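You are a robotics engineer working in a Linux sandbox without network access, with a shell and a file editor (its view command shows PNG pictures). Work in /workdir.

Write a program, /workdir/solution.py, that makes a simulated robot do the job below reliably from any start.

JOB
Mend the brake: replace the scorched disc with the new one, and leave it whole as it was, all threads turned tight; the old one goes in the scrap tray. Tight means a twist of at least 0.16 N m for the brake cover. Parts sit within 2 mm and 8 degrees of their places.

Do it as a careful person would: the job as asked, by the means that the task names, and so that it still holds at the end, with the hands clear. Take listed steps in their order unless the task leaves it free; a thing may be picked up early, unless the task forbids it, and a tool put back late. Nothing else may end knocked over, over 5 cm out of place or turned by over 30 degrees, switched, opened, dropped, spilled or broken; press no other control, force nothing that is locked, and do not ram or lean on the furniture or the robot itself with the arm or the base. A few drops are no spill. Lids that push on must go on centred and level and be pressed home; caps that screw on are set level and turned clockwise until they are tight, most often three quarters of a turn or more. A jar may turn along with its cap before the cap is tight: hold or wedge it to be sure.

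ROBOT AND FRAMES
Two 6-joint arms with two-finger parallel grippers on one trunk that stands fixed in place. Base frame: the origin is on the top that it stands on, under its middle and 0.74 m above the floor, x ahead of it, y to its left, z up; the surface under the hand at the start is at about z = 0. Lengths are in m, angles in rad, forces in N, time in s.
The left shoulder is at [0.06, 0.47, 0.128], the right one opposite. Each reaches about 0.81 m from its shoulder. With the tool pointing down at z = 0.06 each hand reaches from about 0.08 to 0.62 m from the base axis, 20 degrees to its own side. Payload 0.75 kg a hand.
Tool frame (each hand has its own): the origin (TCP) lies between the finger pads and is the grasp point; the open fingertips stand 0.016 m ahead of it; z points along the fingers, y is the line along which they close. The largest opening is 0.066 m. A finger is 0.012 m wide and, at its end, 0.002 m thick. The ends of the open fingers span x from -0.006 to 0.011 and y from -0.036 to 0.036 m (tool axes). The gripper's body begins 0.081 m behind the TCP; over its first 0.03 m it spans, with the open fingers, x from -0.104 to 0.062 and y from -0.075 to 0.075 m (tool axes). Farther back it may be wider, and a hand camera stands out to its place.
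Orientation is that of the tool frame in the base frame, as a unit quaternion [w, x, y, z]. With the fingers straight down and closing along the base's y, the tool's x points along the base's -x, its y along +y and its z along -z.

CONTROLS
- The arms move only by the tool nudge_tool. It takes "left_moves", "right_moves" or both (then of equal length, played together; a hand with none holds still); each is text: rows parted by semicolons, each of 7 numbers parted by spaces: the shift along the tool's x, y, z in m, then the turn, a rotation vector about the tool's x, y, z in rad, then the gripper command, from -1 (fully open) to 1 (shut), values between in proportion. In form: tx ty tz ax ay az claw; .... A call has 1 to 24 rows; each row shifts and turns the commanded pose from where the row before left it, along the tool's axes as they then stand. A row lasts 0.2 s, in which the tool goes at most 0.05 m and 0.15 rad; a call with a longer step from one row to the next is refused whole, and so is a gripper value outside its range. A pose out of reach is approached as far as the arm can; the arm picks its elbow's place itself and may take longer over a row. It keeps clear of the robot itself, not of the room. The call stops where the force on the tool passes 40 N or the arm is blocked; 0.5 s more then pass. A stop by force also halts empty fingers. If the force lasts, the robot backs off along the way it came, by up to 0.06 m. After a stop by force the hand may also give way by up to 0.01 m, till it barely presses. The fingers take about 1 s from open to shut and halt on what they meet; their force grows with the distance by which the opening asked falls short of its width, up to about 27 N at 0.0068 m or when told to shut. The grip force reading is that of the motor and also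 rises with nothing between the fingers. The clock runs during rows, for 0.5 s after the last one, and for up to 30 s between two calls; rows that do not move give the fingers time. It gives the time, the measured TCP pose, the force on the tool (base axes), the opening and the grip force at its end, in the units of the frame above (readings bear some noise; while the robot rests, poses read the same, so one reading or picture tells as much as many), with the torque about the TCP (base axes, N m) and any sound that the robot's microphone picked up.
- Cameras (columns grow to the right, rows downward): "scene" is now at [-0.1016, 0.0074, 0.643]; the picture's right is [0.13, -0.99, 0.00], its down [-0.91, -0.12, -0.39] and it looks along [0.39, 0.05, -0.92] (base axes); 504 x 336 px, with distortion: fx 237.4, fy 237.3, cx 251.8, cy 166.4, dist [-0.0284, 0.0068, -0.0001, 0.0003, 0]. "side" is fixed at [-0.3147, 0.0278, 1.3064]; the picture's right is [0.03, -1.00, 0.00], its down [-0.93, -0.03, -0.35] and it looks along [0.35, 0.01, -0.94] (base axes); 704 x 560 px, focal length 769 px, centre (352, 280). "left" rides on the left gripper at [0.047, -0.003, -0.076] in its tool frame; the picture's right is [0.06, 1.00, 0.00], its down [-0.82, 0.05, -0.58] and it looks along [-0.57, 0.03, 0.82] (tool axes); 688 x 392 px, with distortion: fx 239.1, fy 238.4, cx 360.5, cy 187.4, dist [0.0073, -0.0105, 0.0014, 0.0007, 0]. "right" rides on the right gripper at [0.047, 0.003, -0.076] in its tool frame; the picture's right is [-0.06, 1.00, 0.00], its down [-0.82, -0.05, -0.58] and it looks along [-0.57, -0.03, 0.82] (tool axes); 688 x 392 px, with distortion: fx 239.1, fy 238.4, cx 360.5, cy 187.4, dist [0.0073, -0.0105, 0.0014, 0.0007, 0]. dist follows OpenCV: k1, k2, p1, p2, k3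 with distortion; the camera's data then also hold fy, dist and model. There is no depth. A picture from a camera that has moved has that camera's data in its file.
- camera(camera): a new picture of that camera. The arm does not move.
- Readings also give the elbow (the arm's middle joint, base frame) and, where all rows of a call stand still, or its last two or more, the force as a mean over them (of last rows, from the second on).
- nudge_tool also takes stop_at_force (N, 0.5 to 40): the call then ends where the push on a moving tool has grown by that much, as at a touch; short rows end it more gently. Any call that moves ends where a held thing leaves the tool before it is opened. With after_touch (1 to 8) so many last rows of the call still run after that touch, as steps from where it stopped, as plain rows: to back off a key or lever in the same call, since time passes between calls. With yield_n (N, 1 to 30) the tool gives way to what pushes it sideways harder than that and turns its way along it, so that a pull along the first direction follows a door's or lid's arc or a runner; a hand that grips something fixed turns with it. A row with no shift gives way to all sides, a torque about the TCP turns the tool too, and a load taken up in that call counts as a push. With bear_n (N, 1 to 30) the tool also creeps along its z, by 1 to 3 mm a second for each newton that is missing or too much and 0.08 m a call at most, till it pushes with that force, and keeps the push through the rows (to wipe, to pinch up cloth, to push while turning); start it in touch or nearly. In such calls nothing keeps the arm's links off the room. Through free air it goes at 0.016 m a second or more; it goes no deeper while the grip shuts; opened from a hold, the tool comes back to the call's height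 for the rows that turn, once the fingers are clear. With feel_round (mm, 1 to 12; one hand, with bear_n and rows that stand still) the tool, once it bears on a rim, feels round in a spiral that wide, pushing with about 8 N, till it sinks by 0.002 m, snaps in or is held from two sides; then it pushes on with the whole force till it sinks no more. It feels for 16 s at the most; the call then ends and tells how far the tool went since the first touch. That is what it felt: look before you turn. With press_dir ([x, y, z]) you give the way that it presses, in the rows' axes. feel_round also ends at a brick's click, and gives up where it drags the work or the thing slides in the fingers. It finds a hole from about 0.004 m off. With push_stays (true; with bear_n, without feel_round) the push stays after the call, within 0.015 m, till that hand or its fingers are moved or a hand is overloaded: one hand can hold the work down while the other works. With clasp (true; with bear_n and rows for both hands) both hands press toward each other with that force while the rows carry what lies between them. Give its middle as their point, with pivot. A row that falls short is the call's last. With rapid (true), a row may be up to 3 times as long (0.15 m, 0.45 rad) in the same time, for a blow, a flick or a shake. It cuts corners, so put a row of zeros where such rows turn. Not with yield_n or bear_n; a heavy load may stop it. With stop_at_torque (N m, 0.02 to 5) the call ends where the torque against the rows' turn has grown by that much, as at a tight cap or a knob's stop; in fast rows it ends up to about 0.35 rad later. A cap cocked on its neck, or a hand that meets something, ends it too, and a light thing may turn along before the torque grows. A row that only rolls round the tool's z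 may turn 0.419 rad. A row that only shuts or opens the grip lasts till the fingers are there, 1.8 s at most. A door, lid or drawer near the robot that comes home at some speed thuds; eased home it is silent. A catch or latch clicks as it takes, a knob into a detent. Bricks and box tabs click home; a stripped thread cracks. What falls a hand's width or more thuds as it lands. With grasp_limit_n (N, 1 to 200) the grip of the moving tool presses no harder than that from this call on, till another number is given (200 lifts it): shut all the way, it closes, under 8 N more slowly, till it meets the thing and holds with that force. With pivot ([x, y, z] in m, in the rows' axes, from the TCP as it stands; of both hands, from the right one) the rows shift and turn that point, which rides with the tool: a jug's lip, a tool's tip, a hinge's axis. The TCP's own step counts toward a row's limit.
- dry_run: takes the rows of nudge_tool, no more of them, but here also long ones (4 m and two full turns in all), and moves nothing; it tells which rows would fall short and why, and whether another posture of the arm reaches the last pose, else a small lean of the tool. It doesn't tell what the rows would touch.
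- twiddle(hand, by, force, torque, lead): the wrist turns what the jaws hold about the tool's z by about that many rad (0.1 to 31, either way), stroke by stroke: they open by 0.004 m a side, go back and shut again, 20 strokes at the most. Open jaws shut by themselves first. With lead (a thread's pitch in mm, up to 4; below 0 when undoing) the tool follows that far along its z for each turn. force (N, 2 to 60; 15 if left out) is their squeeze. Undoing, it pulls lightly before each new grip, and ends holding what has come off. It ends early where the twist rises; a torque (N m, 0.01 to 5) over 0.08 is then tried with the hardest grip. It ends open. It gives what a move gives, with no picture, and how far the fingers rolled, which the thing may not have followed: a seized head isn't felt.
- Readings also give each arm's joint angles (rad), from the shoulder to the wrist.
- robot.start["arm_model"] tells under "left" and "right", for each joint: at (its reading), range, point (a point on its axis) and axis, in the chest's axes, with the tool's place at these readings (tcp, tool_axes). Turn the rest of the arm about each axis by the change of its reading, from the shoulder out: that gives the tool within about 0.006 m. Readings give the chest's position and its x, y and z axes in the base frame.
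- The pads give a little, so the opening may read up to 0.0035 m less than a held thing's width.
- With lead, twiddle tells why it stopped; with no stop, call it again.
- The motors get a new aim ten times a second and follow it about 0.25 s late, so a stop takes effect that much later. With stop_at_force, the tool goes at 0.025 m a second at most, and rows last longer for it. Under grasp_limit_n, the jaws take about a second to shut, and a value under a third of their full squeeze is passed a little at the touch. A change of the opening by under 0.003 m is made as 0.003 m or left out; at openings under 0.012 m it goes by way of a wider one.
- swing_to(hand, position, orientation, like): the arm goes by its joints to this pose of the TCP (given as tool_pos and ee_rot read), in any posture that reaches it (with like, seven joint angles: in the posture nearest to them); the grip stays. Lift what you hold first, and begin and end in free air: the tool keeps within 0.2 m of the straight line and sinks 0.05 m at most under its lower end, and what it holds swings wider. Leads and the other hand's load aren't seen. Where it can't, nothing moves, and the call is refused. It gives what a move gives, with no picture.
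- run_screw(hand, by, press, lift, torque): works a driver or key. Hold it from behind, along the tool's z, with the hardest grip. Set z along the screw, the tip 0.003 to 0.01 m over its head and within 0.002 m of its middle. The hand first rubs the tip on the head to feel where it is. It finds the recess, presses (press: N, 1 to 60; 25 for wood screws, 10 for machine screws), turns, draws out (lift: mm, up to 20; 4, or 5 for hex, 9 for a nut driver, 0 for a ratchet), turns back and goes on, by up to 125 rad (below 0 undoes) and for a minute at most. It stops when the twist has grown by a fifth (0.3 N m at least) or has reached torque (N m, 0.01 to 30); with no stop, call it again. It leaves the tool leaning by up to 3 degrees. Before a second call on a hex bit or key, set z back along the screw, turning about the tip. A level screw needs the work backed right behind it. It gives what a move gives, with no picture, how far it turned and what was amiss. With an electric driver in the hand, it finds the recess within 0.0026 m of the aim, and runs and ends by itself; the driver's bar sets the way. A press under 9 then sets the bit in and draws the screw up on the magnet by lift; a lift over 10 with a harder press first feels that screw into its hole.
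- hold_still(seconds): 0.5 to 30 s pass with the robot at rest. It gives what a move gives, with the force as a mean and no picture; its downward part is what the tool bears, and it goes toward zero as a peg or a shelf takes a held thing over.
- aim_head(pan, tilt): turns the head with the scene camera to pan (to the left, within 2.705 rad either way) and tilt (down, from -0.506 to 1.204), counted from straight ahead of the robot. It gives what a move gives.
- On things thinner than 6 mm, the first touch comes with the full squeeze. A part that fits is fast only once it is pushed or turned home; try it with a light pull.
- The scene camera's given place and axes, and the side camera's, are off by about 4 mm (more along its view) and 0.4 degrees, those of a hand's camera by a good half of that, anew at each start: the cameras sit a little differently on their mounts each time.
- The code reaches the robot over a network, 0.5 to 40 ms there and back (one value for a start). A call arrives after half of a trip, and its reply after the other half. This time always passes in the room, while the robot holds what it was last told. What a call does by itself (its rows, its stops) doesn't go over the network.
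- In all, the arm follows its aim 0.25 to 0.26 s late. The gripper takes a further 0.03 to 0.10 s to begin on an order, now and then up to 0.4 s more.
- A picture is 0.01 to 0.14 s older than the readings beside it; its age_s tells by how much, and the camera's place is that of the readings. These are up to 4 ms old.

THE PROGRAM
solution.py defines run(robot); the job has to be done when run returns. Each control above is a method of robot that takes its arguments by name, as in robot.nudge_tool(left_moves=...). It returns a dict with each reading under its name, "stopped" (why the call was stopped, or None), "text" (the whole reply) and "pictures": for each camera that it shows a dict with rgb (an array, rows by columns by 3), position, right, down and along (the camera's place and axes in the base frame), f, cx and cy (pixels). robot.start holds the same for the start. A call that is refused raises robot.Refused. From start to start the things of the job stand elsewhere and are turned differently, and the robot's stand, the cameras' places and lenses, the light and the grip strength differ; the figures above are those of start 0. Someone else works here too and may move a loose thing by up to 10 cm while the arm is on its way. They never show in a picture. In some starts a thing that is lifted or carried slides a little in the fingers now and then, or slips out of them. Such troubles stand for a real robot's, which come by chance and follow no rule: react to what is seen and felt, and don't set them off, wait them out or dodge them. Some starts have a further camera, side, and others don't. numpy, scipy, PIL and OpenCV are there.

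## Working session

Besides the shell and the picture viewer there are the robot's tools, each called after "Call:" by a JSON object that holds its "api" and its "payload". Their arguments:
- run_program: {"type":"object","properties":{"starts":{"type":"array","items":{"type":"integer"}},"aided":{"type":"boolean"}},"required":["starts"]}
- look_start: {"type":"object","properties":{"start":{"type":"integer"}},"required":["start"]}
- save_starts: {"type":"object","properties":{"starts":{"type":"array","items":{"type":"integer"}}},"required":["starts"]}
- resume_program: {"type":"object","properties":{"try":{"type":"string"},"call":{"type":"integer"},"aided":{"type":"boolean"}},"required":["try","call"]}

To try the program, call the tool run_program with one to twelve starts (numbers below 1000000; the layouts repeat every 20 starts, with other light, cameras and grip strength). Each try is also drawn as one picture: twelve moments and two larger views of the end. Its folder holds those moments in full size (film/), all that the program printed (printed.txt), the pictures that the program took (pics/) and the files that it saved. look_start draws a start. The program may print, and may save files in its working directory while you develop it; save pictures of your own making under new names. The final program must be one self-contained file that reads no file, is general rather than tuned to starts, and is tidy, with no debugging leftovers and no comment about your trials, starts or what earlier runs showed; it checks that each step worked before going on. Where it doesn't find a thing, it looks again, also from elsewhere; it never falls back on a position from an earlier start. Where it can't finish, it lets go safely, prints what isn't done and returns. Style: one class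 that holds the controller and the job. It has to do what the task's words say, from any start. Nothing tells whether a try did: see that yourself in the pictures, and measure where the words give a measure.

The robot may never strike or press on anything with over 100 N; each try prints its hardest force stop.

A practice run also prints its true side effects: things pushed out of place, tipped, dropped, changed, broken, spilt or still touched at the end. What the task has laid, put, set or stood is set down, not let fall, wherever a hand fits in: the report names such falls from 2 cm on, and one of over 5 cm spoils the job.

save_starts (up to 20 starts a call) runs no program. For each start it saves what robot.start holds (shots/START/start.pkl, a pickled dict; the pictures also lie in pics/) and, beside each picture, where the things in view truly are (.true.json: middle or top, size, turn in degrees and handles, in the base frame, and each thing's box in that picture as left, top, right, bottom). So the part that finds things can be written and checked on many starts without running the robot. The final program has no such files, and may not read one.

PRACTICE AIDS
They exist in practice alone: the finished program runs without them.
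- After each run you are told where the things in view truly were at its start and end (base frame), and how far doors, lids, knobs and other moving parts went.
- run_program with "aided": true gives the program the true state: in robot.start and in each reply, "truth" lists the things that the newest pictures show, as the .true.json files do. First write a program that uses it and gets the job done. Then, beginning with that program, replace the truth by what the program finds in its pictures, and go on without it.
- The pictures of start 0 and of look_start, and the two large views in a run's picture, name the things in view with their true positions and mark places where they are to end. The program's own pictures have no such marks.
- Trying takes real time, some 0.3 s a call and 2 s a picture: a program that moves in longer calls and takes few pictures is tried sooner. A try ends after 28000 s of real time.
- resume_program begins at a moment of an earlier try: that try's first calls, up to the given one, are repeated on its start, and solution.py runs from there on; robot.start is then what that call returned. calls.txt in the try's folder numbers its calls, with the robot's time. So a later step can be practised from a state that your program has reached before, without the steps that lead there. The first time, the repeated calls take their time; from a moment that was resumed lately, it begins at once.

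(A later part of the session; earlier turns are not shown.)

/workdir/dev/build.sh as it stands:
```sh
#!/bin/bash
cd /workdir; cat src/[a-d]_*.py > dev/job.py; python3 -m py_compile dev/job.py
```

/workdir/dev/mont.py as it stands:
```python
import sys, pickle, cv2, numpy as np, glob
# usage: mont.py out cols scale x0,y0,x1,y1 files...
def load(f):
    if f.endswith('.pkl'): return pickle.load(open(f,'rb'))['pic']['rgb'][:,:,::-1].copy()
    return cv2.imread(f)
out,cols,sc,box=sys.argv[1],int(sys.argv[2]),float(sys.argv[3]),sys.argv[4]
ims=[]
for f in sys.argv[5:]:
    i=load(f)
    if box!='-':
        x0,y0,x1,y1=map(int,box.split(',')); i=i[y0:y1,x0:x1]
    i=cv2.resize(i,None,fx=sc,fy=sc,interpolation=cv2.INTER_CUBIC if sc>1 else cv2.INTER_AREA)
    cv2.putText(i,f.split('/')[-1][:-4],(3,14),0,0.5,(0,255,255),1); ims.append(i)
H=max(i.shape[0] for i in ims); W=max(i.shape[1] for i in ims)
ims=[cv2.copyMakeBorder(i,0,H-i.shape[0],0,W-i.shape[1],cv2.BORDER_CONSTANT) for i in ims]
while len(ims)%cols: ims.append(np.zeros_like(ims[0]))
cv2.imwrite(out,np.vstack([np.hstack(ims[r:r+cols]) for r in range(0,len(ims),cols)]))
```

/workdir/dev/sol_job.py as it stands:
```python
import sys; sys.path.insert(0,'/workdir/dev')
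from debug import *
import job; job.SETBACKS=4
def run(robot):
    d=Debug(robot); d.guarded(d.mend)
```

```bash
cd /workdir; cat dev/debug.py dev/tip.py dev/t_fall.py dev/lg.sh dev/slips.sh; cat solution.py
```

```text
import sys, pickle, time, traceback, os
sys.path.insert(0,'/workdir/dev')
from job import *
from draw import overlay
np.set_printoptions(precision=1,suppress=True,linewidth=200,sign=' ')
DOWN=np.diag([-1.0,1,-1,1])
NAMES={'cover':'brake cover','magnet':'brake magnet','scorched disc':'scorched disc','new disc':'disc','tray':'scrap tray'}
class Rec:
    """robot proxy that counts calls"""
    def __init__(s,robot): s.r=robot; s.start=robot.start; s.Refused=robot.Refused; s.n=0; s.truth={}; s.last=robot.start
    def __getattr__(s,k):
        f=getattr(s.r,k)
        def g(**a):
            s.n+=1; r=f(**a)
            for t in r.get('truth') or []: s.truth[t['name']]=t
            if k=='camera': s.pic=r['pictures'][a['camera']]
            return r
        return g
class Debug(BrakeMender):
    mute=False; KEEP=('tight',); depth=0; quiet=('move','send','shift_joints'); SAVE=True
    def __init__(s,robot):
        super().__init__(Rec(robot)); s.f=open('log.txt','a'); s.j=open('joints.txt','a'); s.t0=time.time(); s.fits=[]; s.view=None; os.makedirs('o',exist_ok=True)
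    def log(s,*a):
        print('%4d'%s.robot.n,'  '*s.depth,*a,file=s.f,flush=True)
    def tr(s,item):
        t=s.robot.truth.get(NAMES.get(item.name))
        return '' if not t else 'T(%s y%s t%s)'%(' '.join('%d'%round(1000*x) for x in t['centre']),t['yaw'],t.get('tilt'))
    def rel(s,P):
        o=step_between(s.brake.pose,P) if s.brake.pose is not None else np.zeros(6)
        B=inv(s.brake.pose)@P if s.brake.pose is not None else P
        return '%s tilt%s yaw %.1f'%(B[:3,3]*1000,np.degrees(B[:2,2])*np.sign(B[2,2]),np.degrees(yaw_of(B)))
    def flush(s):
        if s.view is not None and s.SAVE:
            v=s.view; best={}
            for n,f in s.fits:
                if n not in best or f.score>best[n].score: best[n]=f
            H,W=v.hidden.shape
            im=overlay(v,list(best.values()),box=(0,0,W,H) if W<600 else (170,0,550,300),sc=2,label='%d '%s.vn+' '.join('%s %.2f'%(n,f.score) for n,f in best.items()))
            cv2.imwrite('o/%04d.jpg'%s.vn,im)
        s.view=None; s.fits=[]
    def picture(s,camera):
        s.flush(); v=super().picture(camera); s.view=v; s.vn=s.robot.n
        arm=[a for a in s.arms if a.name==camera]
        if s.SAVE: pickle.dump(dict(pic=s.robot.pic,r={k:x for k,x in s.readings.items() if k not in('pictures','text')},truth=dict(s.robot.truth),state=s.state()),open('o/%04d.pkl'%s.vn,'wb'))
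        return v
    def fit(s,view,item,frame,cov,search=0,start=None):
        f=super().fit(view,item,frame,cov,search,start); s.fits.append((item.name,f))
        if view.hidden.shape[1]>600 and not s.mute: s.log('fit',item.name,'s%d'%search,'%.2f n%d'%(f.score,f.count),s.rel(f.pose),s.tr(item))
        return f
    def correct(s,arm,view,change):
        super().correct(arm,view,change)
        s.log('err',arm.shift*1000,np.degrees(turn_of(arm.twist)),'tool',s.rel(s.tool(arm)@DOWN),*(('load',s.rel(arm.load.pose),'grip',arm.grip[:3,3]*1000,np.degrees(arm.grip[:2,2])) if arm.load else ()))
    def send(s,arm,rows,**o):
        try: return super().send(arm,rows,**o)
        finally:
            r=s.readings; n=arm.name
            s.log('>',n[0],len(rows),s.rel(s.tool(arm)@DOWN),'F',np.array(r.get(n+'_mean force',r[n+'_wrist_force'])),'Mz %.2f'%r[n+'_ft_torque'][2],'w %.1f'%(1000*r[n+'_width']),'st',s.strain(arm)*1000,s.tr(arm.load) if arm.load else '',r['stopped'] or '',r.get('sound') or r.get('sounds') or '')
    def shift_joints(s,arm,change,pace=0.03):
        b=s.joints(arm); p=arm.play.copy()
        super().shift_joints(arm,change,pace)
        print(s.robot.n,arm.name[0],sys._getframe(2).f_code.co_name,*np.round(1000*np.r_[p,change,s.joints(arm)-b],2),file=s.j,flush=True)
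    def measure_load(s,arm,view):
        n=len(s.fits); s.mute=True; super().measure_load(arm,view); s.mute=False
        s.log('load',arm.load.name,'%.2f/%.2f'%(s.fits[n][1].score,max(f.score for _,f in s.fits[n:])),s.rel(arm.load.pose),s.tr(arm.load))
    def find_fallen(s,view,item):
        n=len(s.fits); s.mute=True; f=super().find_fallen(view,item); s.mute=False
        if f.score>0:
            s.log('fallen',item.name,'of %d: %.2f n%d lean %.0f low %.1f mid'%(len(s.fits)-n,f.score,f.count,np.degrees(lean_of(f.pose)),1000*lowest(item,f.pose)),1000*carry(f.pose,[0,0,item.height/2]),s.tr(item))
            s.fits=s.fits[:n]+[(item.name+'*',f)]
        else: s.log('fallen',item.name,'none',s.tr(item))
        return f
    def plan_grasp(s,arm,item):
        p=super().plan_grasp(arm,item)
        s.log('plan',arm.name,item.name,item.site,p.spot[:3]*1000,np.degrees(p.spot[3:]),'cost %.2f w%.0f'%(p.cost,1000*p.pinch.width),'room %.0f'%(1000*s.room(arm,p.spot[None],[item],p.pinch.width+0.02)[0]),p.square); return p
    def parking(s,arm,near):
        p=super().parking(arm,near); s.log('parking',p[:3]*1000,np.degrees(p[3:]),'room %.0f'%(1000*s.room(arm,p[None])[0])); return p
    def state(s):
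        return dict(arms=s.arms,things=s.things,stack=s.stack,**{k:getattr(s,k) for k in getattr(s,'KEEP',()) if hasattr(s,k)})
    def save(s,tag):
        pickle.dump({**s.state(),'overview':s.overview},open('state_%d_%s.pkl'%(s.robot.n,tag),'wb'))
    def restore(s,path):
        d=pickle.load(open(path,'rb')); fresh=make_things()
        for k,v in d.items(): setattr(s,k,v)
        for a,b in zip(s.things,fresh):
            for k,v in vars(b).items():
                if k not in('pose','site'): setattr(a,k,v)
        s.brake, s.tray, s.leaflet, s.cover, s.magnet, s.old_disc, s.new_disc = s.things
        if s.overview is None: s.overview=pickle.load(open([f for f in __import__('glob').glob(os.path.dirname(path)+'/../state_*')][0],'rb'))['overview']
    def guarded(s,f):
        try: f()
        except Exception:
            s.log(traceback.format_exc()); print(traceback.format_exc()[-600:])
        finally:
            s.flush(); print('calls',s.robot.n,'real %.0f'%(time.time()-s.t0))
def _wrap(name):
    base=getattr(BrakeMender,name)
    def f(s,*a,**k):
        if name in('step',): s.save(name)
        s.log('==',name,*[x.name for x in a if hasattr(x,'name')],'t=%.0f'%s.readings['time_s']); s.depth+=1
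        try:
            r=base(s,*a,**k)
            if isinstance(r,(bool,np.bool_,float,tuple)): s.log('->',r)
            return r
        except RuntimeError as e:
            if not getattr(e,'told',0): s.log('!!',e); e.told=1
            raise
        finally: s.depth-=1
    setattr(Debug,name,f)
for n in 'prepare survey step bring seek scan seek_on_brake sight_scrap lift_off unscrew pick_up grasp_on_brake close_on let_go set_down park scrap put_on tighten line_up lower settle travel comes_free sight_seated sight_loose stroke recover'.split():
    if hasattr(BrakeMender,n): _wrap(n)
from debug import *
class Tipper(Debug):
    def tumble(s,arm,pitch,near=None,z=0.085):
        """practice only: turn the hand over and drop what it holds"""
        item=arm.load; arm.square=True
        sp=s.parking(arm,s.brake.pose[:2,3]+[-0.03,0.2*arm.side] if near is None else near)
        yaws=np.radians(np.arange(-270,270,15.))
        c=spots_of([*sp[:2],z],yaws,pitch)
        g=c[np.argmin(s.hardship(arm,c)+s.hardship(arm,c*[1,1,1,1,0.5]))]
        up=g*[1,1,1,1,0]+[0,0,0.03,0,0]
        s.travel(arm,up); s.move(arm,hand_at((up+g)/2)); s.move(arm,hand_at(g)); s.move(arm,hand_at(g))
        arm.load=None; s.set_jaws(arm,OPENING); s.send(arm,np.zeros((3,6)))
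        s.move(arm,hand_at((up+g)/2+[0,0,0.02,0,0])); s.move(arm,hand_at(up+[0,0,0.02,0,0]))
        s.lose(item); item.pose=level([*item.pose[:2,3],0,0])
    def shoot(s,arm,item):
        for k in range(2):
            s.look(arm); t=s.robot.truth.get(NAMES[item.name])
        s.log('TRUTH',t)
        c=np.array(t['centre'])
        if np.hypot(*(c-item.pose[:3,3])[:2])>0.2: return
        y0=s.spot(arm)[3]
        for h,dy in ((0.11,0),(0.075,1.5),(0.055,-1.5)):
            yaws=y0+dy+np.radians(np.arange(-360,360,15.)); pl=c+[0,0,h]
            y=s.best_yaw(arm,pl,yaws,wrap(yaws-y0-dy)**2)
            s.travel(arm,spots_of(pl,y)); s.look(arm); s.log('SHOT',item.name,s.robot.truth.get(NAMES[item.name]))
        item.pose=level([*c[:2],0,0]); item.site='table'
        s.rise(arm,0.04)
    def collect(s,pitch,grab):
        s.prepare()
        for item in (s.new_disc,s.cover,s.magnet,s.old_disc):
            if item is s.new_disc:
                s.bring(item,None,s.brake); arm=[a for a in s.arms if a.load][0]
            else:
                arm=s.use(s.arms[int(item is not s.magnet)]); s.lift_off(arm,item)
            s.tumble(arm,pitch); s.shoot(arm,item)
        for a in s.arms: s.stand_by(a)
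        s.call('aim_head',pan=0,tilt=1.15); s.picture('scene'); s.log('SHOT head')
        s.save('end')

class Flip(Tipper):
    """practice: each part is tipped over once on the open table, then has to be stood up again"""
    def right(s,item):
        for k in range(12):
            try:
                if item.site=='lost': s.seek(item)
                elif item.site=='table' : return s.log('RIGHTED',item.name,k,s.tr(item))
                else: s.bring(item,s.park,s.brake)
            except RuntimeError as e: s.log('SETBACK',e); s.recover()
        s.log('NOT RIGHTED',item.name,s.tr(item))
        for a in s.arms:
            if a.load: s.park(a)
    def go(s,pitch):
        s.prepare()
        for item in (s.new_disc,s.cover,s.magnet):
            if item is s.new_disc:
                s.bring(item,None,s.brake); arm=[a for a in s.arms if a.load][0]
            else:
                arm=s.use(s.nearest(s.brake.pose[:3,3])); s.lift_off(arm,item)
            s.tumble(arm,pitch,z=0.095); s.save('tipped'); s.right(item)
import sys; sys.path.insert(0,'/workdir/dev')
from off import *
import re
NAMES={'cover':'brake cover','magnet':'brake magnet','scorched disc':'scorched disc','new disc':'disc'}
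def run(path,name,ims=None):
    o=Off(path); o.fixtures=BrakeMender(type('R',(),{'start':START})).fixtures
    item=[t for t in o.things if t.name==name][0]; item.site='lost'; o.arm.load=None
    if item in o.stack: o.stack.remove(item)
    view=o.look(o.arm); t=time.time(); cl=o.clues(view,item); f=o.find_fallen(view,item); t=time.time()-t
    T=o.truth.get(NAMES[name])
    s='%s %-13s T%3d c%d n%d %.1fs '%(path[5:-4],name,T['tilt'],len(cl),len(o.fits),t)
    if f.score>0:
        c=carry(f.pose,[0,0,item.height/2]); L=np.degrees(lean_of(f.pose))
        s+='-> lean %3d sc %.2f n%3d m %.2f low %5.1f d%s'%(L,f.score,f.count,o.merit(item,f),1000*lowest(item,f.pose),1000*(c-T['centre']))
        rest=[g for _,g in o.fits if g.pose[:3,2]@f.pose[:3,2]<0.9]
        if rest:
            g=max(rest,key=lambda g:o.merit(item,g)); s+=' | 2nd lean %3d sc %.2f m %.2f'%(np.degrees(lean_of(g.pose)),g.score,o.merit(item,g))
        if abs(L-T['tilt'])>12 or f.score<0.6: s+=' BAD'
        if ims is not None: ims.append(overlay(view,[f],box=(220,0,500,220),sc=1,label='%s %d/%d %.2f'%(path[-8:-4],L,T['tilt'],f.score)))
    else: s+=' NONE'
    print(s,flush=True)
START=pickle.load(open(glob.glob('/workdir/shots/*/start.pkl')[0],'rb'))
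if __name__=='__main__':
    ims=[]
    for d in sorted(glob.glob(sys.argv[1])):
        for l in open(d+'/log.txt'):
            m=re.match(r'\s*(\d+)\s+SHOT (cover|magnet|new disc|scorched disc)',l)
            if m: run('%s/o/%04d.pkl'%(d,int(m.group(1))),m.group(2),ims)
    tile(ims,6,'/workdir/v/m.png')
#!/bin/bash
# lg.sh run from to  (call numbers)
awk -v a=$2 -v b=$3 '$1+0>=a && $1+0<=b && $1 ~ /^[0-9]+$/' /workdir/runs/$1/log.txt | grep -v "== settle\|-> True\|== travel\|== sight" | sed 's/   */ /g; s/\[ /[/g; s/ \]/]/g; s/st \[-\?0\. -\?0\. -\?0\.\]//' | cut -c1-${4:-170}
#!/bin/bash
for f in /workdir/runs/$1*/log.txt; do r=$(basename $(dirname $f)); for n in $(grep "!! .*left the fingers" $f | awk '{print $1}'); do echo "-- $r $n"; /workdir/dev/lg.sh $r $((n-2)) $n 150 | grep ">\|==" ; /workdir/dev/lg.sh $r $((n+1)) $((n+14)) 130 | grep "fit [^b]" | head -1; done; done
import sys; sys.path.insert(0,'/workdir/dev')
from tip import *
def run(robot):
    d=Flip(robot); d.guarded(lambda: d.go(np.radians(-100)))
```

```bash
cd /workdir; dev/build.sh; cp dev/sol_job.py solution.py; cat dev/off.py; cat dev/t_dry.py | head -40; du -sh runs; df -h /workdir | tail -1
```

```text
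"""offline replay of a saved picture"""
import sys,pickle,glob,time
sys.path.insert(0,'/workdir/dev')
from job import *
from draw import overlay,tile
np.set_printoptions(precision=1,suppress=True,linewidth=200,sign=' ')
class Fake:
    def __init__(s,pic): s.pic=pic
    def camera(s,camera): return {'pictures':{camera:s.pic}}
class Off(BrakeMender):
        d=pickle.load(open(path,'rb')); s.d=d; s.robot=Fake(d['pic']); s.readings=d['r']; s.truth=d['truth']
        for k,v in d['state'].items(): setattr(s,k,v)
        for a,b in zip(s.things,make_things()):
            for k,v in vars(b).items():
                if k not in('pose','site'): setattr(a,k,v)
        s.brake, s.tray, s.leaflet, s.cover, s.magnet, s.old_disc, s.new_disc = s.things
        p=np.array(d['pic']['position']); s.arm=min(s.arms,key=lambda a:np.linalg.norm(np.array(d['r'][a.name+'_tool_pos'])-p))
        s.fits=[]
    def fit(s,view,item,*a,**k):
        f=super().fit(view,item,*a,**k); s.fits.append((item.name,f)); s.view=view; return f
    def rel(s,P):
        B=inv(s.brake.pose)@P
        return '%s tilt%s yaw %.1f'%(B[:3,3]*1000,np.degrees(B[:2,2])*np.sign(B[2,2]),np.degrees(yaw_of(B)))
    def draw(s,label='',box=(170,0,550,300),sc=2):
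        best={}
        for n,f in s.fits:
            if n not in best or f.score>best[n].score: best[n]=f
        return overlay(s.view,list(best.values()),box=box,sc=sc,label=label+' '+' '.join('%s %.2f'%(n,f.score) for n,f in best.items()))
import sys,pickle,re,collections
sys.path.insert(0,'/workdir/dev')
from job import *
np.set_printoptions(precision=3,suppress=True,linewidth=200)
out=[]
for d in ('023_start36','023_start3'):
    o,arms,fix=pickle.load(open('/workdir/runs/%s/dry.pkl'%d,'rb')); out+=o
class M(BrakeMender):
    def __init__(s):
        s.robot=None; s.things=[]; s.arms=arms; s.fixtures=fix
m=M()
if len(sys.argv)>1: m.fixtures=eval(sys.argv[1])+fix[3:]
print(collections.Counter(re.sub(r'[-\d.]+','#',t)[:110] for _,_,t in out).most_common(12))
rows=[]
for n,sp,t in out:
    arm=[a for a in arms if a.name==n][0]
    balls=hand_balls(0.066); pts=carry(hand_at(sp),balls[:,:3]); g=m.gaps(pts,[])-balls[:,3]
    k='ok' if 'every row' in t else 'body' if "robot's body" in t else 'other'
    first=re.search(r'row (\d)',t); first=int(first.group(1)) if first else 0
    rows.append((k,first,g.min(),reach_left(arm,sp[None])[0],n,sp,t,balls[g.argmin()],pts[g.argmin()]))
ok=[r for r in rows if r[1] in(0,6)]
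for lo in np.arange(-0.03,0.05,0.005):
    b=[r for r in ok if lo<=r[2]<lo+0.005 and r[3]>0.02]; print('gap %.3f'%lo,collections.Counter(r[0] for r in b))
for lo in np.arange(-0.03,0.05,0.01):
    b=[r for r in rows if lo<=r[3]<lo+0.01 and r[2]>0.03]; print('reach %.3f'%lo,collections.Counter(r[0] for r in b))
for r in sorted([r for r in ok if r[0]!='ok' and r[2]>0.008 and r[3]>0.01],key=lambda r:-r[2])[:25]: print(r[0],'%.3f %.3f'%r[2:4],r[4],r[5],r[7],r[8],r[6][38:130])
print()
for r in sorted([r for r in rows if r[0]=='other' and r[3]>0.005],key=lambda r:-r[3])[:30]: print('%.3f %.3f'%r[2:4],r[4],r[5],r[6][27:135])
5.2G	runs
/dev/vda        252G  6.7G   75G   9% /
```

Call:
{"api": "run_program", "payload": {"starts": [47,49,50,51,52,53,54,55,56,57,58,59], "aided": true}}

```text
start 47: the program ran to its end; ended at 461 s after 373 calls; force stops 0; side effects: none; picture: runs/026_start47/film.png
truly, at the start (base frame, m): disc middle [0.098, 0.172, 0.011], turned -104.0 degrees; brake cover middle [0.205, 0.07, 0.086], turned -90.0 degrees; brake tray top [0.126, -0.131, 0.004], turned -59.0 degrees; brake leaflet middle [0.461, 0.024, 0.133], turned -87.0 degrees; scrap tray middle [0.126, -0.131, 0.014], turned -59.0 degrees
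truly, at the end (base frame, m): disc middle [0.205, 0.07, 0.072], turned -90.0 degrees; brake cover middle [0.205, 0.07, 0.086], turned 63.0 degrees; scorched disc middle [0.124, -0.133, 0.015], turned -62.0 degrees; brake tray top [0.126, -0.131, 0.004], turned -59.0 degrees; scrap tray middle [0.126, -0.131, 0.014], turned -59.0 degrees; brake leaflet middle [0.461, 0.024, 0.133], turned -87.0 degrees
The brake is mended.
calls 373 real 557

start 49: the program ran to its end; ended at 465 s after 369 calls; force stops 0; side effects: none; picture: runs/026_start49/film.png
truly, at the start (base frame, m): disc middle [0.058, 0.099, 0.011], turned 77.0 degrees; brake cover middle [0.255, 0.02, 0.086], turned -90.0 degrees; brake tray top [0.178, -0.182, 0.004], turned -108.0 degrees; brake leaflet middle [0.521, 0.043, 0.133], turned -91.0 degrees; scrap tray middle [0.178, -0.182, 0.014], turned -108.0 degrees
truly, at the end (base frame, m): disc middle [0.255, 0.02, 0.072], turned 90.0 degrees; brake cover middle [0.255, 0.02, 0.086], turned 51.0 degrees; scorched disc middle [0.177, -0.183, 0.015], turned -110.0 degrees; brake tray top [0.178, -0.182, 0.004], turned -108.0 degrees; scrap tray middle [0.178, -0.182, 0.014], turned -108.0 degrees
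The brake is mended.
calls 369 real 557

start 50: the program ran to its end; ended at 474 s after 371 calls; force stops 0; side effects: none; picture: runs/026_start50/film.png
truly, at the start (base frame, m): disc middle [0.096, 0.128, 0.011], turned 81.0 degrees; brake cover middle [0.155, -0.03, 0.086], turned -90.0 degrees; brake tray top [0.037, -0.155, 0.004], turned -64.0 degrees; brake leaflet middle [0.418, -0.041, 0.133], turned -102.0 degrees; scrap tray middle [0.037, -0.155, 0.014], turned -64.0 degrees
truly, at the end (base frame, m): disc middle [0.155, -0.03, 0.072], turned 90.0 degrees; brake magnet middle [0.154, -0.03, 0.079], turned -90.0 degrees; brake cover middle [0.155, -0.03, 0.086], turned -83.0 degrees; scorched disc middle [0.036, -0.157, 0.015], turned -58.0 degrees; brake tray top [0.037, -0.155, 0.004], turned -64.0 degrees; scrap tray middle [0.037, -0.155, 0.014], turned -64.0 degrees; brake leaflet middle [0.418, -0.041, 0.133], turned -102.0 degrees
The brake is mended.
calls 371 real 591

start 51: the program ran to its end; ended at 432 s after 329 calls; force stops 0; side effects: none; picture: runs/026_start51/film.png
truly, at the start (base frame, m): disc middle [0.198, 0.188, 0.011], turned 125.0 degrees; brake cover middle [0.255, 0.02, 0.086], turned -90.0 degrees; brake tray top [0.145, -0.199, 0.004], turned -56.0 degrees; brake leaflet middle [0.497, 0.004, 0.133], turned -87.0 degrees; scrap tray middle [0.145, -0.199, 0.014], turned -56.0 degrees
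truly, at the end (base frame, m): disc middle [0.255, 0.02, 0.072], turned 90.0 degrees; brake cover middle [0.255, 0.02, 0.086], turned 37.0 degrees; scorched disc middle [0.144, -0.198, 0.015], turned -62.0 degrees; brake tray top [0.145, -0.199, 0.004], turned -56.0 degrees; scrap tray middle [0.145, -0.199, 0.014], turned -56.0 degrees
The brake is mended.
calls 329 real 541

start 52: the program ran to its end; ended at 462 s after 362 calls; force stops 0; side effects: none; picture: runs/026_start52/film.png
truly, at the start (base frame, m): disc middle [0.132, 0.186, 0.011], turned -137.0 degrees; brake cover middle [0.155, 0.07, 0.086], turned -90.0 degrees; brake tray top [0.123, -0.126, 0.004], turned -106.0 degrees; brake leaflet middle [0.404, 0.147, 0.133], turned -84.0 degrees; scrap tray middle [0.123, -0.126, 0.014], turned -106.0 degrees
truly, at the end (base frame, m): disc middle [0.155, 0.07, 0.072], turned 90.0 degrees; brake cover middle [0.155, 0.07, 0.086], turned 58.0 degrees; scorched disc middle [0.124, -0.126, 0.015], turned -108.0 degrees; brake tray top [0.123, -0.126, 0.004], turned -106.0 degrees; scrap tray middle [0.123, -0.126, 0.014], turned -106.0 degrees; brake leaflet middle [0.404, 0.147, 0.133], turned -84.0 degrees
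Setback: the new disc left the fingers
The brake is mended.
calls 362 real 573

start 53: the program ran to its end; ended at 450 s after 351 calls; force stops 0; side effects: none; picture: runs/026_start53/film.png
truly, at the start (base frame, m): disc middle [0.143, 0.278, 0.011], turned 13.0 degrees; brake cover middle [0.155, 0.07, 0.086], turned -90.0 degrees; brake tray top [0.142, -0.149, 0.004], turned -72.0 degrees; brake leaflet middle [0.334, -0.06, 0.133], turned -93.0 degrees; scrap tray middle [0.142, -0.149, 0.014], turned -72.0 degrees
truly, at the end (base frame, m): disc middle [0.155, 0.07, 0.072], turned 90.0 degrees; brake cover middle [0.155, 0.07, 0.086], turned 81.0 degrees; scorched disc middle [0.142, -0.15, 0.015], turned -72.0 degrees; brake tray top [0.142, -0.148, 0.004], turned -72.0 degrees; scrap tray middle [0.142, -0.148, 0.014], turned -72.0 degrees; brake leaflet middle [0.334, -0.06, 0.133], turned -93.0 degrees
The brake is mended.
calls 351 real 550

start 54: the program ran to its end; ended at 436 s after 338 calls; force stops 0; side effects: none; picture: runs/026_start54/film.png
truly, at the start (base frame, m): disc middle [0.055, 0.13, 0.011], turned 29.0 degrees; brake cover middle [0.255, 0.02, 0.086], turned -90.0 degrees; brake tray top [0.258, -0.172, 0.004], turned -101.0 degrees; brake leaflet middle [0.454, 0.02, 0.133], turned -91.0 degrees; scrap tray middle [0.258, -0.172, 0.014], turned -101.0 degrees
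truly, at the end (base frame, m): disc middle [0.255, 0.02, 0.072], turned 0.0 degrees; brake cover middle [0.255, 0.02, 0.086], turned 50.0 degrees; scorched disc middle [0.259, -0.174, 0.015], turned -102.0 degrees; brake tray top [0.258, -0.172, 0.004], turned -101.0 degrees; scrap tray middle [0.258, -0.172, 0.014], turned -101.0 degrees; brake leaflet middle [0.454, 0.02, 0.133], turned -91.0 degrees
The brake is mended.
calls 338 real 551

start 55: the program ran to its end; ended at 361 s after 269 calls; force stops 0; side effects: none; picture: runs/026_start55/film.png
truly, at the start (base frame, m): disc middle [0.208, 0.104, 0.011], turned 47.0 degrees; brake cover middle [0.155, -0.08, 0.086], turned -90.0 degrees; brake tray top [0.08, -0.239, 0.004], turned -104.0 degrees; brake leaflet middle [0.416, -0.189, 0.133], turned -94.0 degrees; scrap tray middle [0.08, -0.239, 0.014], turned -104.0 degrees
truly, at the end (base frame, m): disc middle [0.155, -0.08, 0.072], turned 90.0 degrees; brake magnet middle [-0.01, -0.238, 0.026], turned 103.0 degrees; brake cover middle [0.222, -0.243, 0.032], turned -84.0 degrees; scorched disc middle [0.069, -0.272, 0.015], turned -100.0 degrees; brake tray top [0.07, -0.274, 0.004], turned -100.0 degrees; scrap tray middle [0.07, -0.274, 0.014], turned -100.0 degrees; brake leaflet middle [0.416, -0.189, 0.133], turned -94.0 degrees
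Setback: the magnet left the fingers
Setback: the magnet left the fingers
Setback: the magnet isn't where it was
Setback: the magnet isn't where it was
Not done: the magnet isn't in the brake; the cover isn't in the brake; the cover isn't tight
calls 269 real 485

start 56: the program ran to its end; ended at 467 s after 368 calls; force stops 0; side effects: none; picture: runs/026_start56/film.png
truly, at the start (base frame, m): disc middle [0.098, 0.108, 0.011], turned -1.0 degrees; brake cover middle [0.155, -0.03, 0.086], turned -90.0 degrees; brake tray top [0.116, -0.238, 0.004], turned -103.0 degrees; scrap tray middle [0.116, -0.238, 0.014], turned -103.0 degrees; brake leaflet middle [0.357, 0.079, 0.133], turned -95.0 degrees
truly, at the end (base frame, m): disc middle [0.155, -0.03, 0.072], turned 1.0 degrees; brake cover middle [0.155, -0.03, 0.086], turned -98.0 degrees; scorched disc middle [0.115, -0.236, 0.015], turned -101.0 degrees; brake tray top [0.116, -0.238, 0.004], turned -103.0 degrees; scrap tray middle [0.116, -0.238, 0.014], turned -103.0 degrees; brake leaflet middle [0.357, 0.079, 0.133], turned -95.0 degrees
The brake is mended.
calls 368 real 570

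start 57: the program ran to its end; ended at 445 s after 358 calls; force stops 0; side effects: none; picture: runs/026_start57/film.png
truly, at the start (base frame, m): disc middle [0.176, 0.256, 0.011], turned 15.0 degrees; brake cover middle [0.155, 0.07, 0.086], turned -90.0 degrees; brake tray top [0.147, -0.135, 0.004], turned -117.0 degrees; brake leaflet middle [0.391, -0.007, 0.133], turned -88.0 degrees
truly, at the end (base frame, m): disc middle [0.155, 0.07, 0.072], turned 90.0 degrees; brake cover middle [0.155, 0.07, 0.086], turned 61.0 degrees; scorched disc middle [0.146, -0.133, 0.015], turned -119.0 degrees; brake tray top [0.148, -0.133, 0.004], turned -117.0 degrees; scrap tray middle [0.148, -0.133, 0.014], turned -117.0 degrees; brake leaflet middle [0.391, -0.007, 0.133], turned -88.0 degrees
The brake is mended.
calls 358 real 547

start 58: the program ran to its end; ended at 446 s after 344 calls; force stops 0; side effects: none; picture: runs/026_start58/film.png
truly, at the start (base frame, m): disc middle [0.218, 0.202, 0.011], turned 42.0 degrees; brake cover middle [0.205, 0.02, 0.086], turned -90.0 degrees; brake tray top [0.288, -0.233, 0.004], turned -92.0 degrees; brake leaflet middle [0.426, 0.088, 0.133], turned -86.0 degrees; scrap tray middle [0.288, -0.233, 0.014], turned -92.0 degrees
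truly, at the end (base frame, m): disc middle [0.205, 0.02, 0.072], turned 0.0 degrees; brake cover middle [0.205, 0.02, 0.086], turned 67.0 degrees; scorched disc middle [0.287, -0.232, 0.015], turned -89.0 degrees; brake tray top [0.288, -0.233, 0.004], turned -92.0 degrees; scrap tray middle [0.288, -0.233, 0.014], turned -92.0 degrees; brake leaflet middle [0.426, 0.088, 0.133], turned -86.0 degrees
The brake is mended.
calls 344 real 536

start 59: the program ran to its end; ended at 504 s after 398 calls; force stops 0; side effects: none; picture: runs/026_start59/film.png
truly, at the start (base frame, m): disc middle [0.16, 0.22, 0.011], turned 170.0 degrees; brake cover middle [0.205, 0.02, 0.086], turned -90.0 degrees; brake tray top [0.063, -0.174, 0.004], turned -99.0 degrees; brake leaflet middle [0.43, 0.124, 0.133], turned -77.0 degrees; scrap tray middle [0.063, -0.174, 0.014], turned -99.0 degrees
truly, at the end (base frame, m): disc middle [0.205, 0.02, 0.072], turned -180.0 degrees; brake cover middle [0.205, 0.02, 0.086], turned 39.0 degrees; scorched disc middle [0.063, -0.174, 0.015], turned -101.0 degrees; brake tray top [0.063, -0.172, 0.004], turned -99.0 degrees; scrap tray middle [0.063, -0.172, 0.014], turned -99.0 degrees; brake leaflet middle [0.43, 0.124, 0.133], turned -77.0 degrees
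The brake is mended.
calls 398 real 601
```

```bash
cd /workdir; grep -n "!!\|fallen\|plan \|parking\|== scan\|== seek" runs/026_start55/log.txt | sed 's/   */ /g' | cut -c1-200 | tail -50
```

```text
148: 78 parking [ 220. -240. 66.4] [ 0. 0.] room 35
204: 106 !! the magnet left the fingers
210: 109 == seek magnet t=149
211: 109 == seek_on_brake right magnet t=149
261: 129 parking [ -40. -160. 27.1] [ 0. 0.] room 35
356: 174 plan left new disc table [ 203.6 107.8 23. ] [ 0. 0.] cost 0.00 w24 room 41 True
357: 174 plan right new disc table [ 202.9 107.1 23. ] [ 45. -10.] cost 3.09 w24 room 41 False
361: 175 plan left new disc table [ 203.6 107.8 23. ] [ 0. 0.] cost 0.00 w24 room 41 True
371: 178 plan left new disc table [ 211.7 114.1 23. ] [-44. 0.] cost 0.04 w24 room 41 True
380: 180 plan left new disc table [ 211.9 114. 23. ] [-43.5 0. ] cost 0.00 w24 room 41 True
391: 183 plan left new disc table [ 211.3 114.3 23. ] [-43.9 0. ] cost 0.00 w24 room 41 True
458: 217 plan left magnet table [ -35.4 -156.4 26.1] [-149.6 -40. ] cost 8.37 w44 room 8 False
459: 217 plan right magnet table [ -39.1 -158.6 27. ] [ 0.4 0. ] cost 0.00 w44 room 45 True
464: 219 plan right magnet table [ -39.1 -158.6 27. ] [ 0.4 0. ] cost 0.00 w44 room 45 True
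474: 222 plan right magnet table [ -39. -159.2 27. ] [ 0.6 0. ] cost 0.00 w44 room 45 True
485: 225 plan right magnet table [ -38.9 -158.9 27. ] [ 0.4 0. ] cost 0.00 w44 room 45 True
500: 231 !! the magnet left the fingers
506: 234 == seek magnet t=299
507: 234 == seek_on_brake right magnet t=299
519: 238 == scan magnet t=302
524: 241 fallen magnet none T(-10 -238 26 y103.0 t116)
529: 244 == scan magnet t=309
534: 247 fallen magnet of 24: 0.66 n134 lean 115 low -1.4 mid [ -16.7 -236.6 24.4] T(-10 -238 26 y103.0 t116)
540: 247 plan left magnet askew [ -8.9 -232.6 30.6] [-152.4 -50. ] cost 62.01 w44 room -15 False
541: 247 plan right magnet askew [ -10.3 -233.3 31.5] [207.6 -40. ] cost 15.55 w44 room -1 False
543: 247 plan right magnet askew [ -10.3 -233.3 31.5] [207.6 -40. ] cost 15.55 w44 room -1 False
551: 253 fallen magnet of 50: 0.46 n98 lean 116 low -2.4 mid [ -14.3 -236.4 23.2] T(-10 -238 26 y103.0 t116)
553: 253 !! the magnet isn't where it was
559: 256 == seek magnet t=335
560: 256 == scan magnet t=335
565: 259 fallen magnet of 12: 0.65 n124 lean 116 low -0.7 mid [ -16.9 -238.2 24.8] T(-10 -238 26 y103.0 t116)
571: 259 plan left magnet askew [ -9.1 -234.2 31. ] [-152.8 -50. ] cost 67.66 w44 room -18 False
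572: 259 plan right magnet askew [ -10.5 -234.9 31.8] [207.2 -40. ] cost 15.35 w44 room -1 False
574: 259 plan right magnet askew [ -10.5 -234.9 31.8] [207.2 -40. ] cost 15.35 w44 room -1 False
579: 262 fallen magnet of 50: 0.44 n95 lean 116 low -2.2 mid [ -13.6 -236.4 23.3] T(-10 -238 26 y103.0 t116)
581: 262 !! the magnet isn't where it was
```

View /workdir/runs/026_start55/film.png

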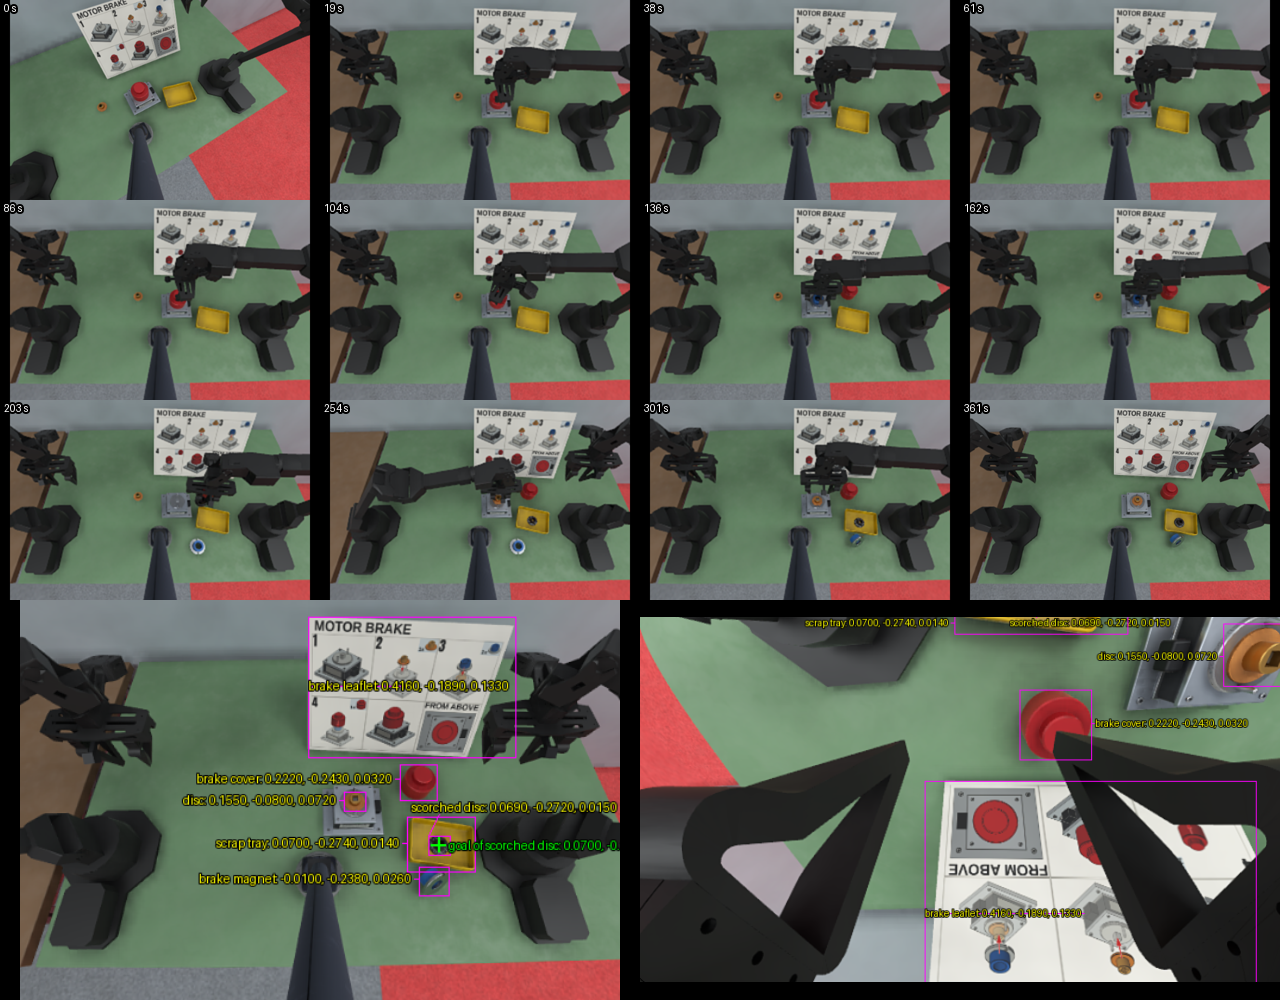

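```bash
cd /workdir; dev/lg.sh 026_start55 225 254 190; grep -n "tray" runs/026_start55/log.txt | sed 's/   */ /g' | cut -c1-170 | tail -8; python3 dev/mont.py v/m.png 2 1 - runs/026_start55/o/0247.jpg runs/026_start55/o/0253.jpg runs/026_start55/o/0230.jpg runs/026_start55/o/0241.jpg 2>&1 | tail -3; ls runs/026_start55/o | tail -30 | tr '\n' ' '
```

```text
 225 fit magnet s24 0.91 n246 [-191.4 -79.4 0.3] tilt[-0.2 -0.] yaw -0.3 T(-33 -161 14 y-90.0 t0)
 225 fit magnet s0 0.91 n247 [-191.4 -79.4 0.3] tilt[-0.2 -0.] yaw -0.4 T(-33 -161 14 y-90.0 t0)
 225 fit magnet s0 0.91 n246 [-191.4 -79.4 0.3] tilt[-0.3 -0.] yaw -0.3 T(-33 -161 14 y-90.0 t0)
 225 err [-0.1 -0.3 -0.6] [-1.2 -1. 2.] tool [-191.1 -79.4 54.2] tilt[0.3 -0.2] yaw -0.5
 225 plan right magnet table [-38.9 -158.9 27.] [0.4 0.] cost 0.00 w44 room 45 True
 225 == close_on right magnet t=286
 226 > r 6 [-190.9 -78.9 27.2] tilt[-0.2 -0.] yaw -0.0 F [0.5 1. 1.1] Mz -0.03 w 65.6  
 227 > r 1 [-190.7 -79. 27.] tilt[-0.3 -0.] yaw 0.1 F [0.3 0.3 3.8] Mz -0.05 w 43.5  
 228 > r 5 [-190. -82.3 49.8] tilt[-0.4 0.2] yaw 0.2 F [-0.4 0.8 -6.7] Mz 0.04 w 43.5  T(-32 -163 37 y-90.0 t0) 
 229 load magnet 0.99/0.99 [-190.2 -82.5 23.1] tilt[-0.5 0.2] yaw -0.3 T(-32 -163 37 y-90.0 t0)
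 229 == step t=291
 229 == bring magnet brake t=291
 229 == put_on right t=291
 230 > r 8 [-36.9 -43.1 156.6] tilt[0.5 -1.] yaw -0.1 F [-1.1 -3.7 -5.] Mz -0.10 w 43.5 st [0.3 2.3 3.7] T(118 -123 144 y-91.0 t1) 
 231 > r 4 [0.4 2.5 131.] tilt[-0.2 -0.6] yaw 0.9 F [-0.5 0.5 0.2] Mz 0.00 w 0.0  stopped in row 4 (right hand): the held thing left the tool; the commanded pose is now the measured one 
 231 !! the magnet left the fingers
 231 == recover t=296
 232 > r 2 [0.4 2.5 131.] tilt[-0.2 -0.6] yaw 0.9 F [-0. 0.1 0.1] Mz 0.04 w 0.0  
 233 > r 3 [0.4 2.4 143.8] tilt[-0.1 -0.3] yaw 0.9 F [0.6 0.7 -2.5] Mz 0.02 w 0.0  
 234 > r 3 [0. 1.8 160.6] tilt[-0.2 -0.5] yaw 1.0 F [0. 1.1 -2.9] Mz -0.04 w 0.0 st [-0. -0.2 2.2] 
 234 == step t=299
 234 == seek magnet t=299
 234 == seek_on_brake right magnet t=299
 235 > r 1 [0.1 2.3 162.2] tilt[-0.2 -1.] yaw 1.0 F [-0.1 2. -1.8] Mz -0.06 w 65.9 st [0.1 0.5 3.] 
 236 > r 3 [0.3 -0.3 138.4] tilt[-0.1 0.3] yaw 0.4 F [0.1 0.5 1.8] Mz 0.01 w 65.9 st [0.2 0.7 3.] 
 237 fit brake s6 0.90 n493 [0.2 -0.3 -0.3] tilt[-0. 0.2] yaw 0.1 
 237 err [0.1 0.2 -0.8] [-1.5 -0.8 2.] tool [0.2 -0.4 138.7] tilt[-0.1 0.1] yaw 0.3
 238 fit brake s6 0.91 n496 [0.2 0.2 0.2] tilt[-0. -0.] yaw 0.0 
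 238 err [0. 0.1 -1.1] [-1.5 -0.7 2.] tool [0.1 -0.6 138.4] tilt[-0. 0.2] yaw 0.3
 238 fit magnet s9 0.14 n34 [-0.5 -0.2 60.8] tilt[-0. -0.] yaw 0.7 T(-10 -238 26 y103.0 t116)
 238 -> False
 238 -> False
 238 == scan magnet t=302
 239 > r 1 [-0.1 -0.3 137.5] tilt[0.1 0.3] yaw 0.2 F [-0.5 -0.5 1.6] Mz 0.02 w 65.9  
 240 > r 2 [0.1 2.6 139.7] tilt[0.3 0.1] yaw -0.6 F [-0.9 -4.9 -0.3] Mz 0.10 w 65.9  
 241 fallen magnet none T(-10 -238 26 y103.0 t116)
 241 -> False
 241 -> False
 242 > r 11 [8.7 -252.6 223.5] tilt[-0.2 -1.] yaw -1.4 F [1.1 3. 2.5] Mz -0.04 w 65.9  
 244 == scan magnet t=309
 245 > r 1 [8.6 -252.8 223.3] tilt[-0.2 -0.9] yaw -1.4 F [1.1 3.3 1.6] Mz -0.08 w 65.9  
 246 > r 8 [-146.4 -162. 127.7] tilt[-0.6 1.1] yaw -0.4 F [1.7 -3. -1.6] Mz 0.04 w 65.9  
 247 fallen magnet of 24: 0.66 n134 lean 115 low -1.4 mid [-16.7 -236.6 24.4] T(-10 -238 26 y103.0 t116)
 247 == step t=312
 247 == bring magnet brake t=312
 247 plan left magnet askew [-8.9 -232.6 30.6] [-152.4 -50.] cost 62.01 w44 room -15 False
 247 plan right magnet askew [-10.3 -233.3 31.5] [207.6 -40.] cost 15.55 w44 room -1 False
 247 == pick_up right magnet t=312
 247 plan right magnet askew [-10.3 -233.3 31.5] [207.6 -40.] cost 15.55 w44 room -1 False
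 248 > r 1 [-146.9 -161.4 128.2] tilt[-0.6 1.1] yaw -0.4 F [1.1 -2.5 -0.8] Mz 0.07 w 65.9  
 249 > r 9 [-142.8 -156.2 133.] tilt[-6.6 -8.3] yaw 50.8 F [-1.7 4. 0.5] Mz -0.06 w 65.9  
 250 > r 9 [-140. -148.7 131.2] tilt[4.9 -19.7] yaw 104.1 F [-1.9 2.1 1.7] Mz -0.07 w 65.9 st [-0.1 0.8 -1.7] 
 251 > r 8 [-136.1 -147.1 97.7] tilt[26.7 -11.4] yaw 154.5 F [-2.3 -2.5 -0.1] Mz -0.10 w 65.9 st [2.7 -0.6 -4.1] 
 252 > r 9 [-127.1 -134. 76.4] tilt[32.9 16.4] yaw -153.7 F [-0.9 -3.2 0.] Mz -0.13 w 65.9 st [2.9 -1.1 -4.4] 
 253 fallen magnet of 50: 0.46 n98 lean 116 low -2.4 mid [-14.3 -236.4 23.2] T(-10 -238 26 y103.0 t116)
 253 -> False
 253 !! the magnet isn't where it was
 253 == recover t=325
 254 > r 2 [-126.7 -133.3 76.7] tilt[32.9 16.4] yaw -153.4 F [0.1 -1.7 -0.1] Mz 0.03 w 65.9  
286: 139 == bring scorched disc tray t=182
319: 157 == bring scorched disc tray t=201
324: 159 == sight_loose right tray t=205
325: 160 fit tray s24 1.00 n46 [ -76.4 -159.6 2. ] tilt[-0.1 -0.1] yaw 75.7 T(80 -239 14 y-104.0 t0)
326: 160 fit tray s0 0.96 n43 [ -73.8 -160.3 2. ] tilt[-0.1 -0. ] yaw 75.7 T(80 -239 14 y-104.0 t0)
330: 161 == sight_loose right tray t=207
331: 162 fit tray s24 0.91 n70 [ -79.2 -158.6 0.8] tilt[ 0.1 -0. ] yaw 75.5 T(80 -239 14 y-104.0 t0)
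332: 162 fit tray s0 0.91 n70 [ -79.2 -158.6 0.8] tilt[ 0.1 -0. ] yaw 75.5 T(80 -239 14 y-104.0 t0)
    i=cv2.resize(i,None,fx=sc,fy=sc,interpolation=cv2.INTER_CUBIC if sc>1 else cv2.INTER_AREA)
cv2.error: OpenCV(4.12.0) /io/opencv/modules/imgproc/src/resize.cpp:4208: error: (-215:Assertion failed) !ssize.empty() in function 'resize'

0193.jpg 0193.pkl 0204.jpg 0204.pkl 0212.jpg 0212.pkl 0217.jpg 0217.pkl 0222.jpg 0222.pkl 0225.jpg 0225.pkl 0229.jpg 0229.pkl 0237.jpg 0237.pkl 0238.jpg 0238.pkl 0241.jpg 0241.pkl 0244.jpg 0244.pkl 0247.jpg 0247.pkl 0253.jpg 0253.pkl 0259.jpg 0259.pkl 0262.jpg 0262.pkl 
```

```bash
cd /workdir; python3 dev/mont.py v/m.png 2 1 - runs/026_start55/o/0247.jpg runs/026_start55/o/0253.jpg 2>&1 | tail -3; cat dev/draw.py
```

```text
import cv2, numpy as np
def overlay(view,fits,box=(190,0,510,260),sc=3,label=''):
    x0,y0,x1,y1=box
    im=cv2.resize(np.clip(view.rgb[y0:y1,x0:x1,::-1],0,255).astype(np.uint8),None,fx=sc,fy=sc,interpolation=cv2.INTER_CUBIC)
    m=cv2.resize(view.hidden[y0:y1,x0:x1],None,fx=sc,fy=sc,interpolation=cv2.INTER_NEAREST)
    cs,_=cv2.findContours(m,cv2.RETR_LIST,cv2.CHAIN_APPROX_SIMPLE); cv2.drawContours(im,cs,-1,(255,0,255),1)
    f=lambda p: tuple(int(v) for v in np.round((p-[x0,y0]+0.5)*sc-0.5))
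    for r in fits:
        if not hasattr(r,'edge'): continue
        for p,t,e in zip(r.edge.pixels,r.trust,r.miss):
            cv2.circle(im,f(p),1,(0,255,0) if t>0.5 and abs(e)<1 else (0,255,255) if t>0.5 else (255,0,0),-1)
    cv2.putText(im,label,(3,14),0,0.5,(0,255,255),1)
    return im
def tile(ims,cols,out):
    ims=list(ims)
    while len(ims)%cols: ims.append(np.zeros_like(ims[0]))
    cv2.imwrite(out,np.vstack([np.hstack(ims[r:r+cols]) for r in range(0,len(ims),cols)]))
```

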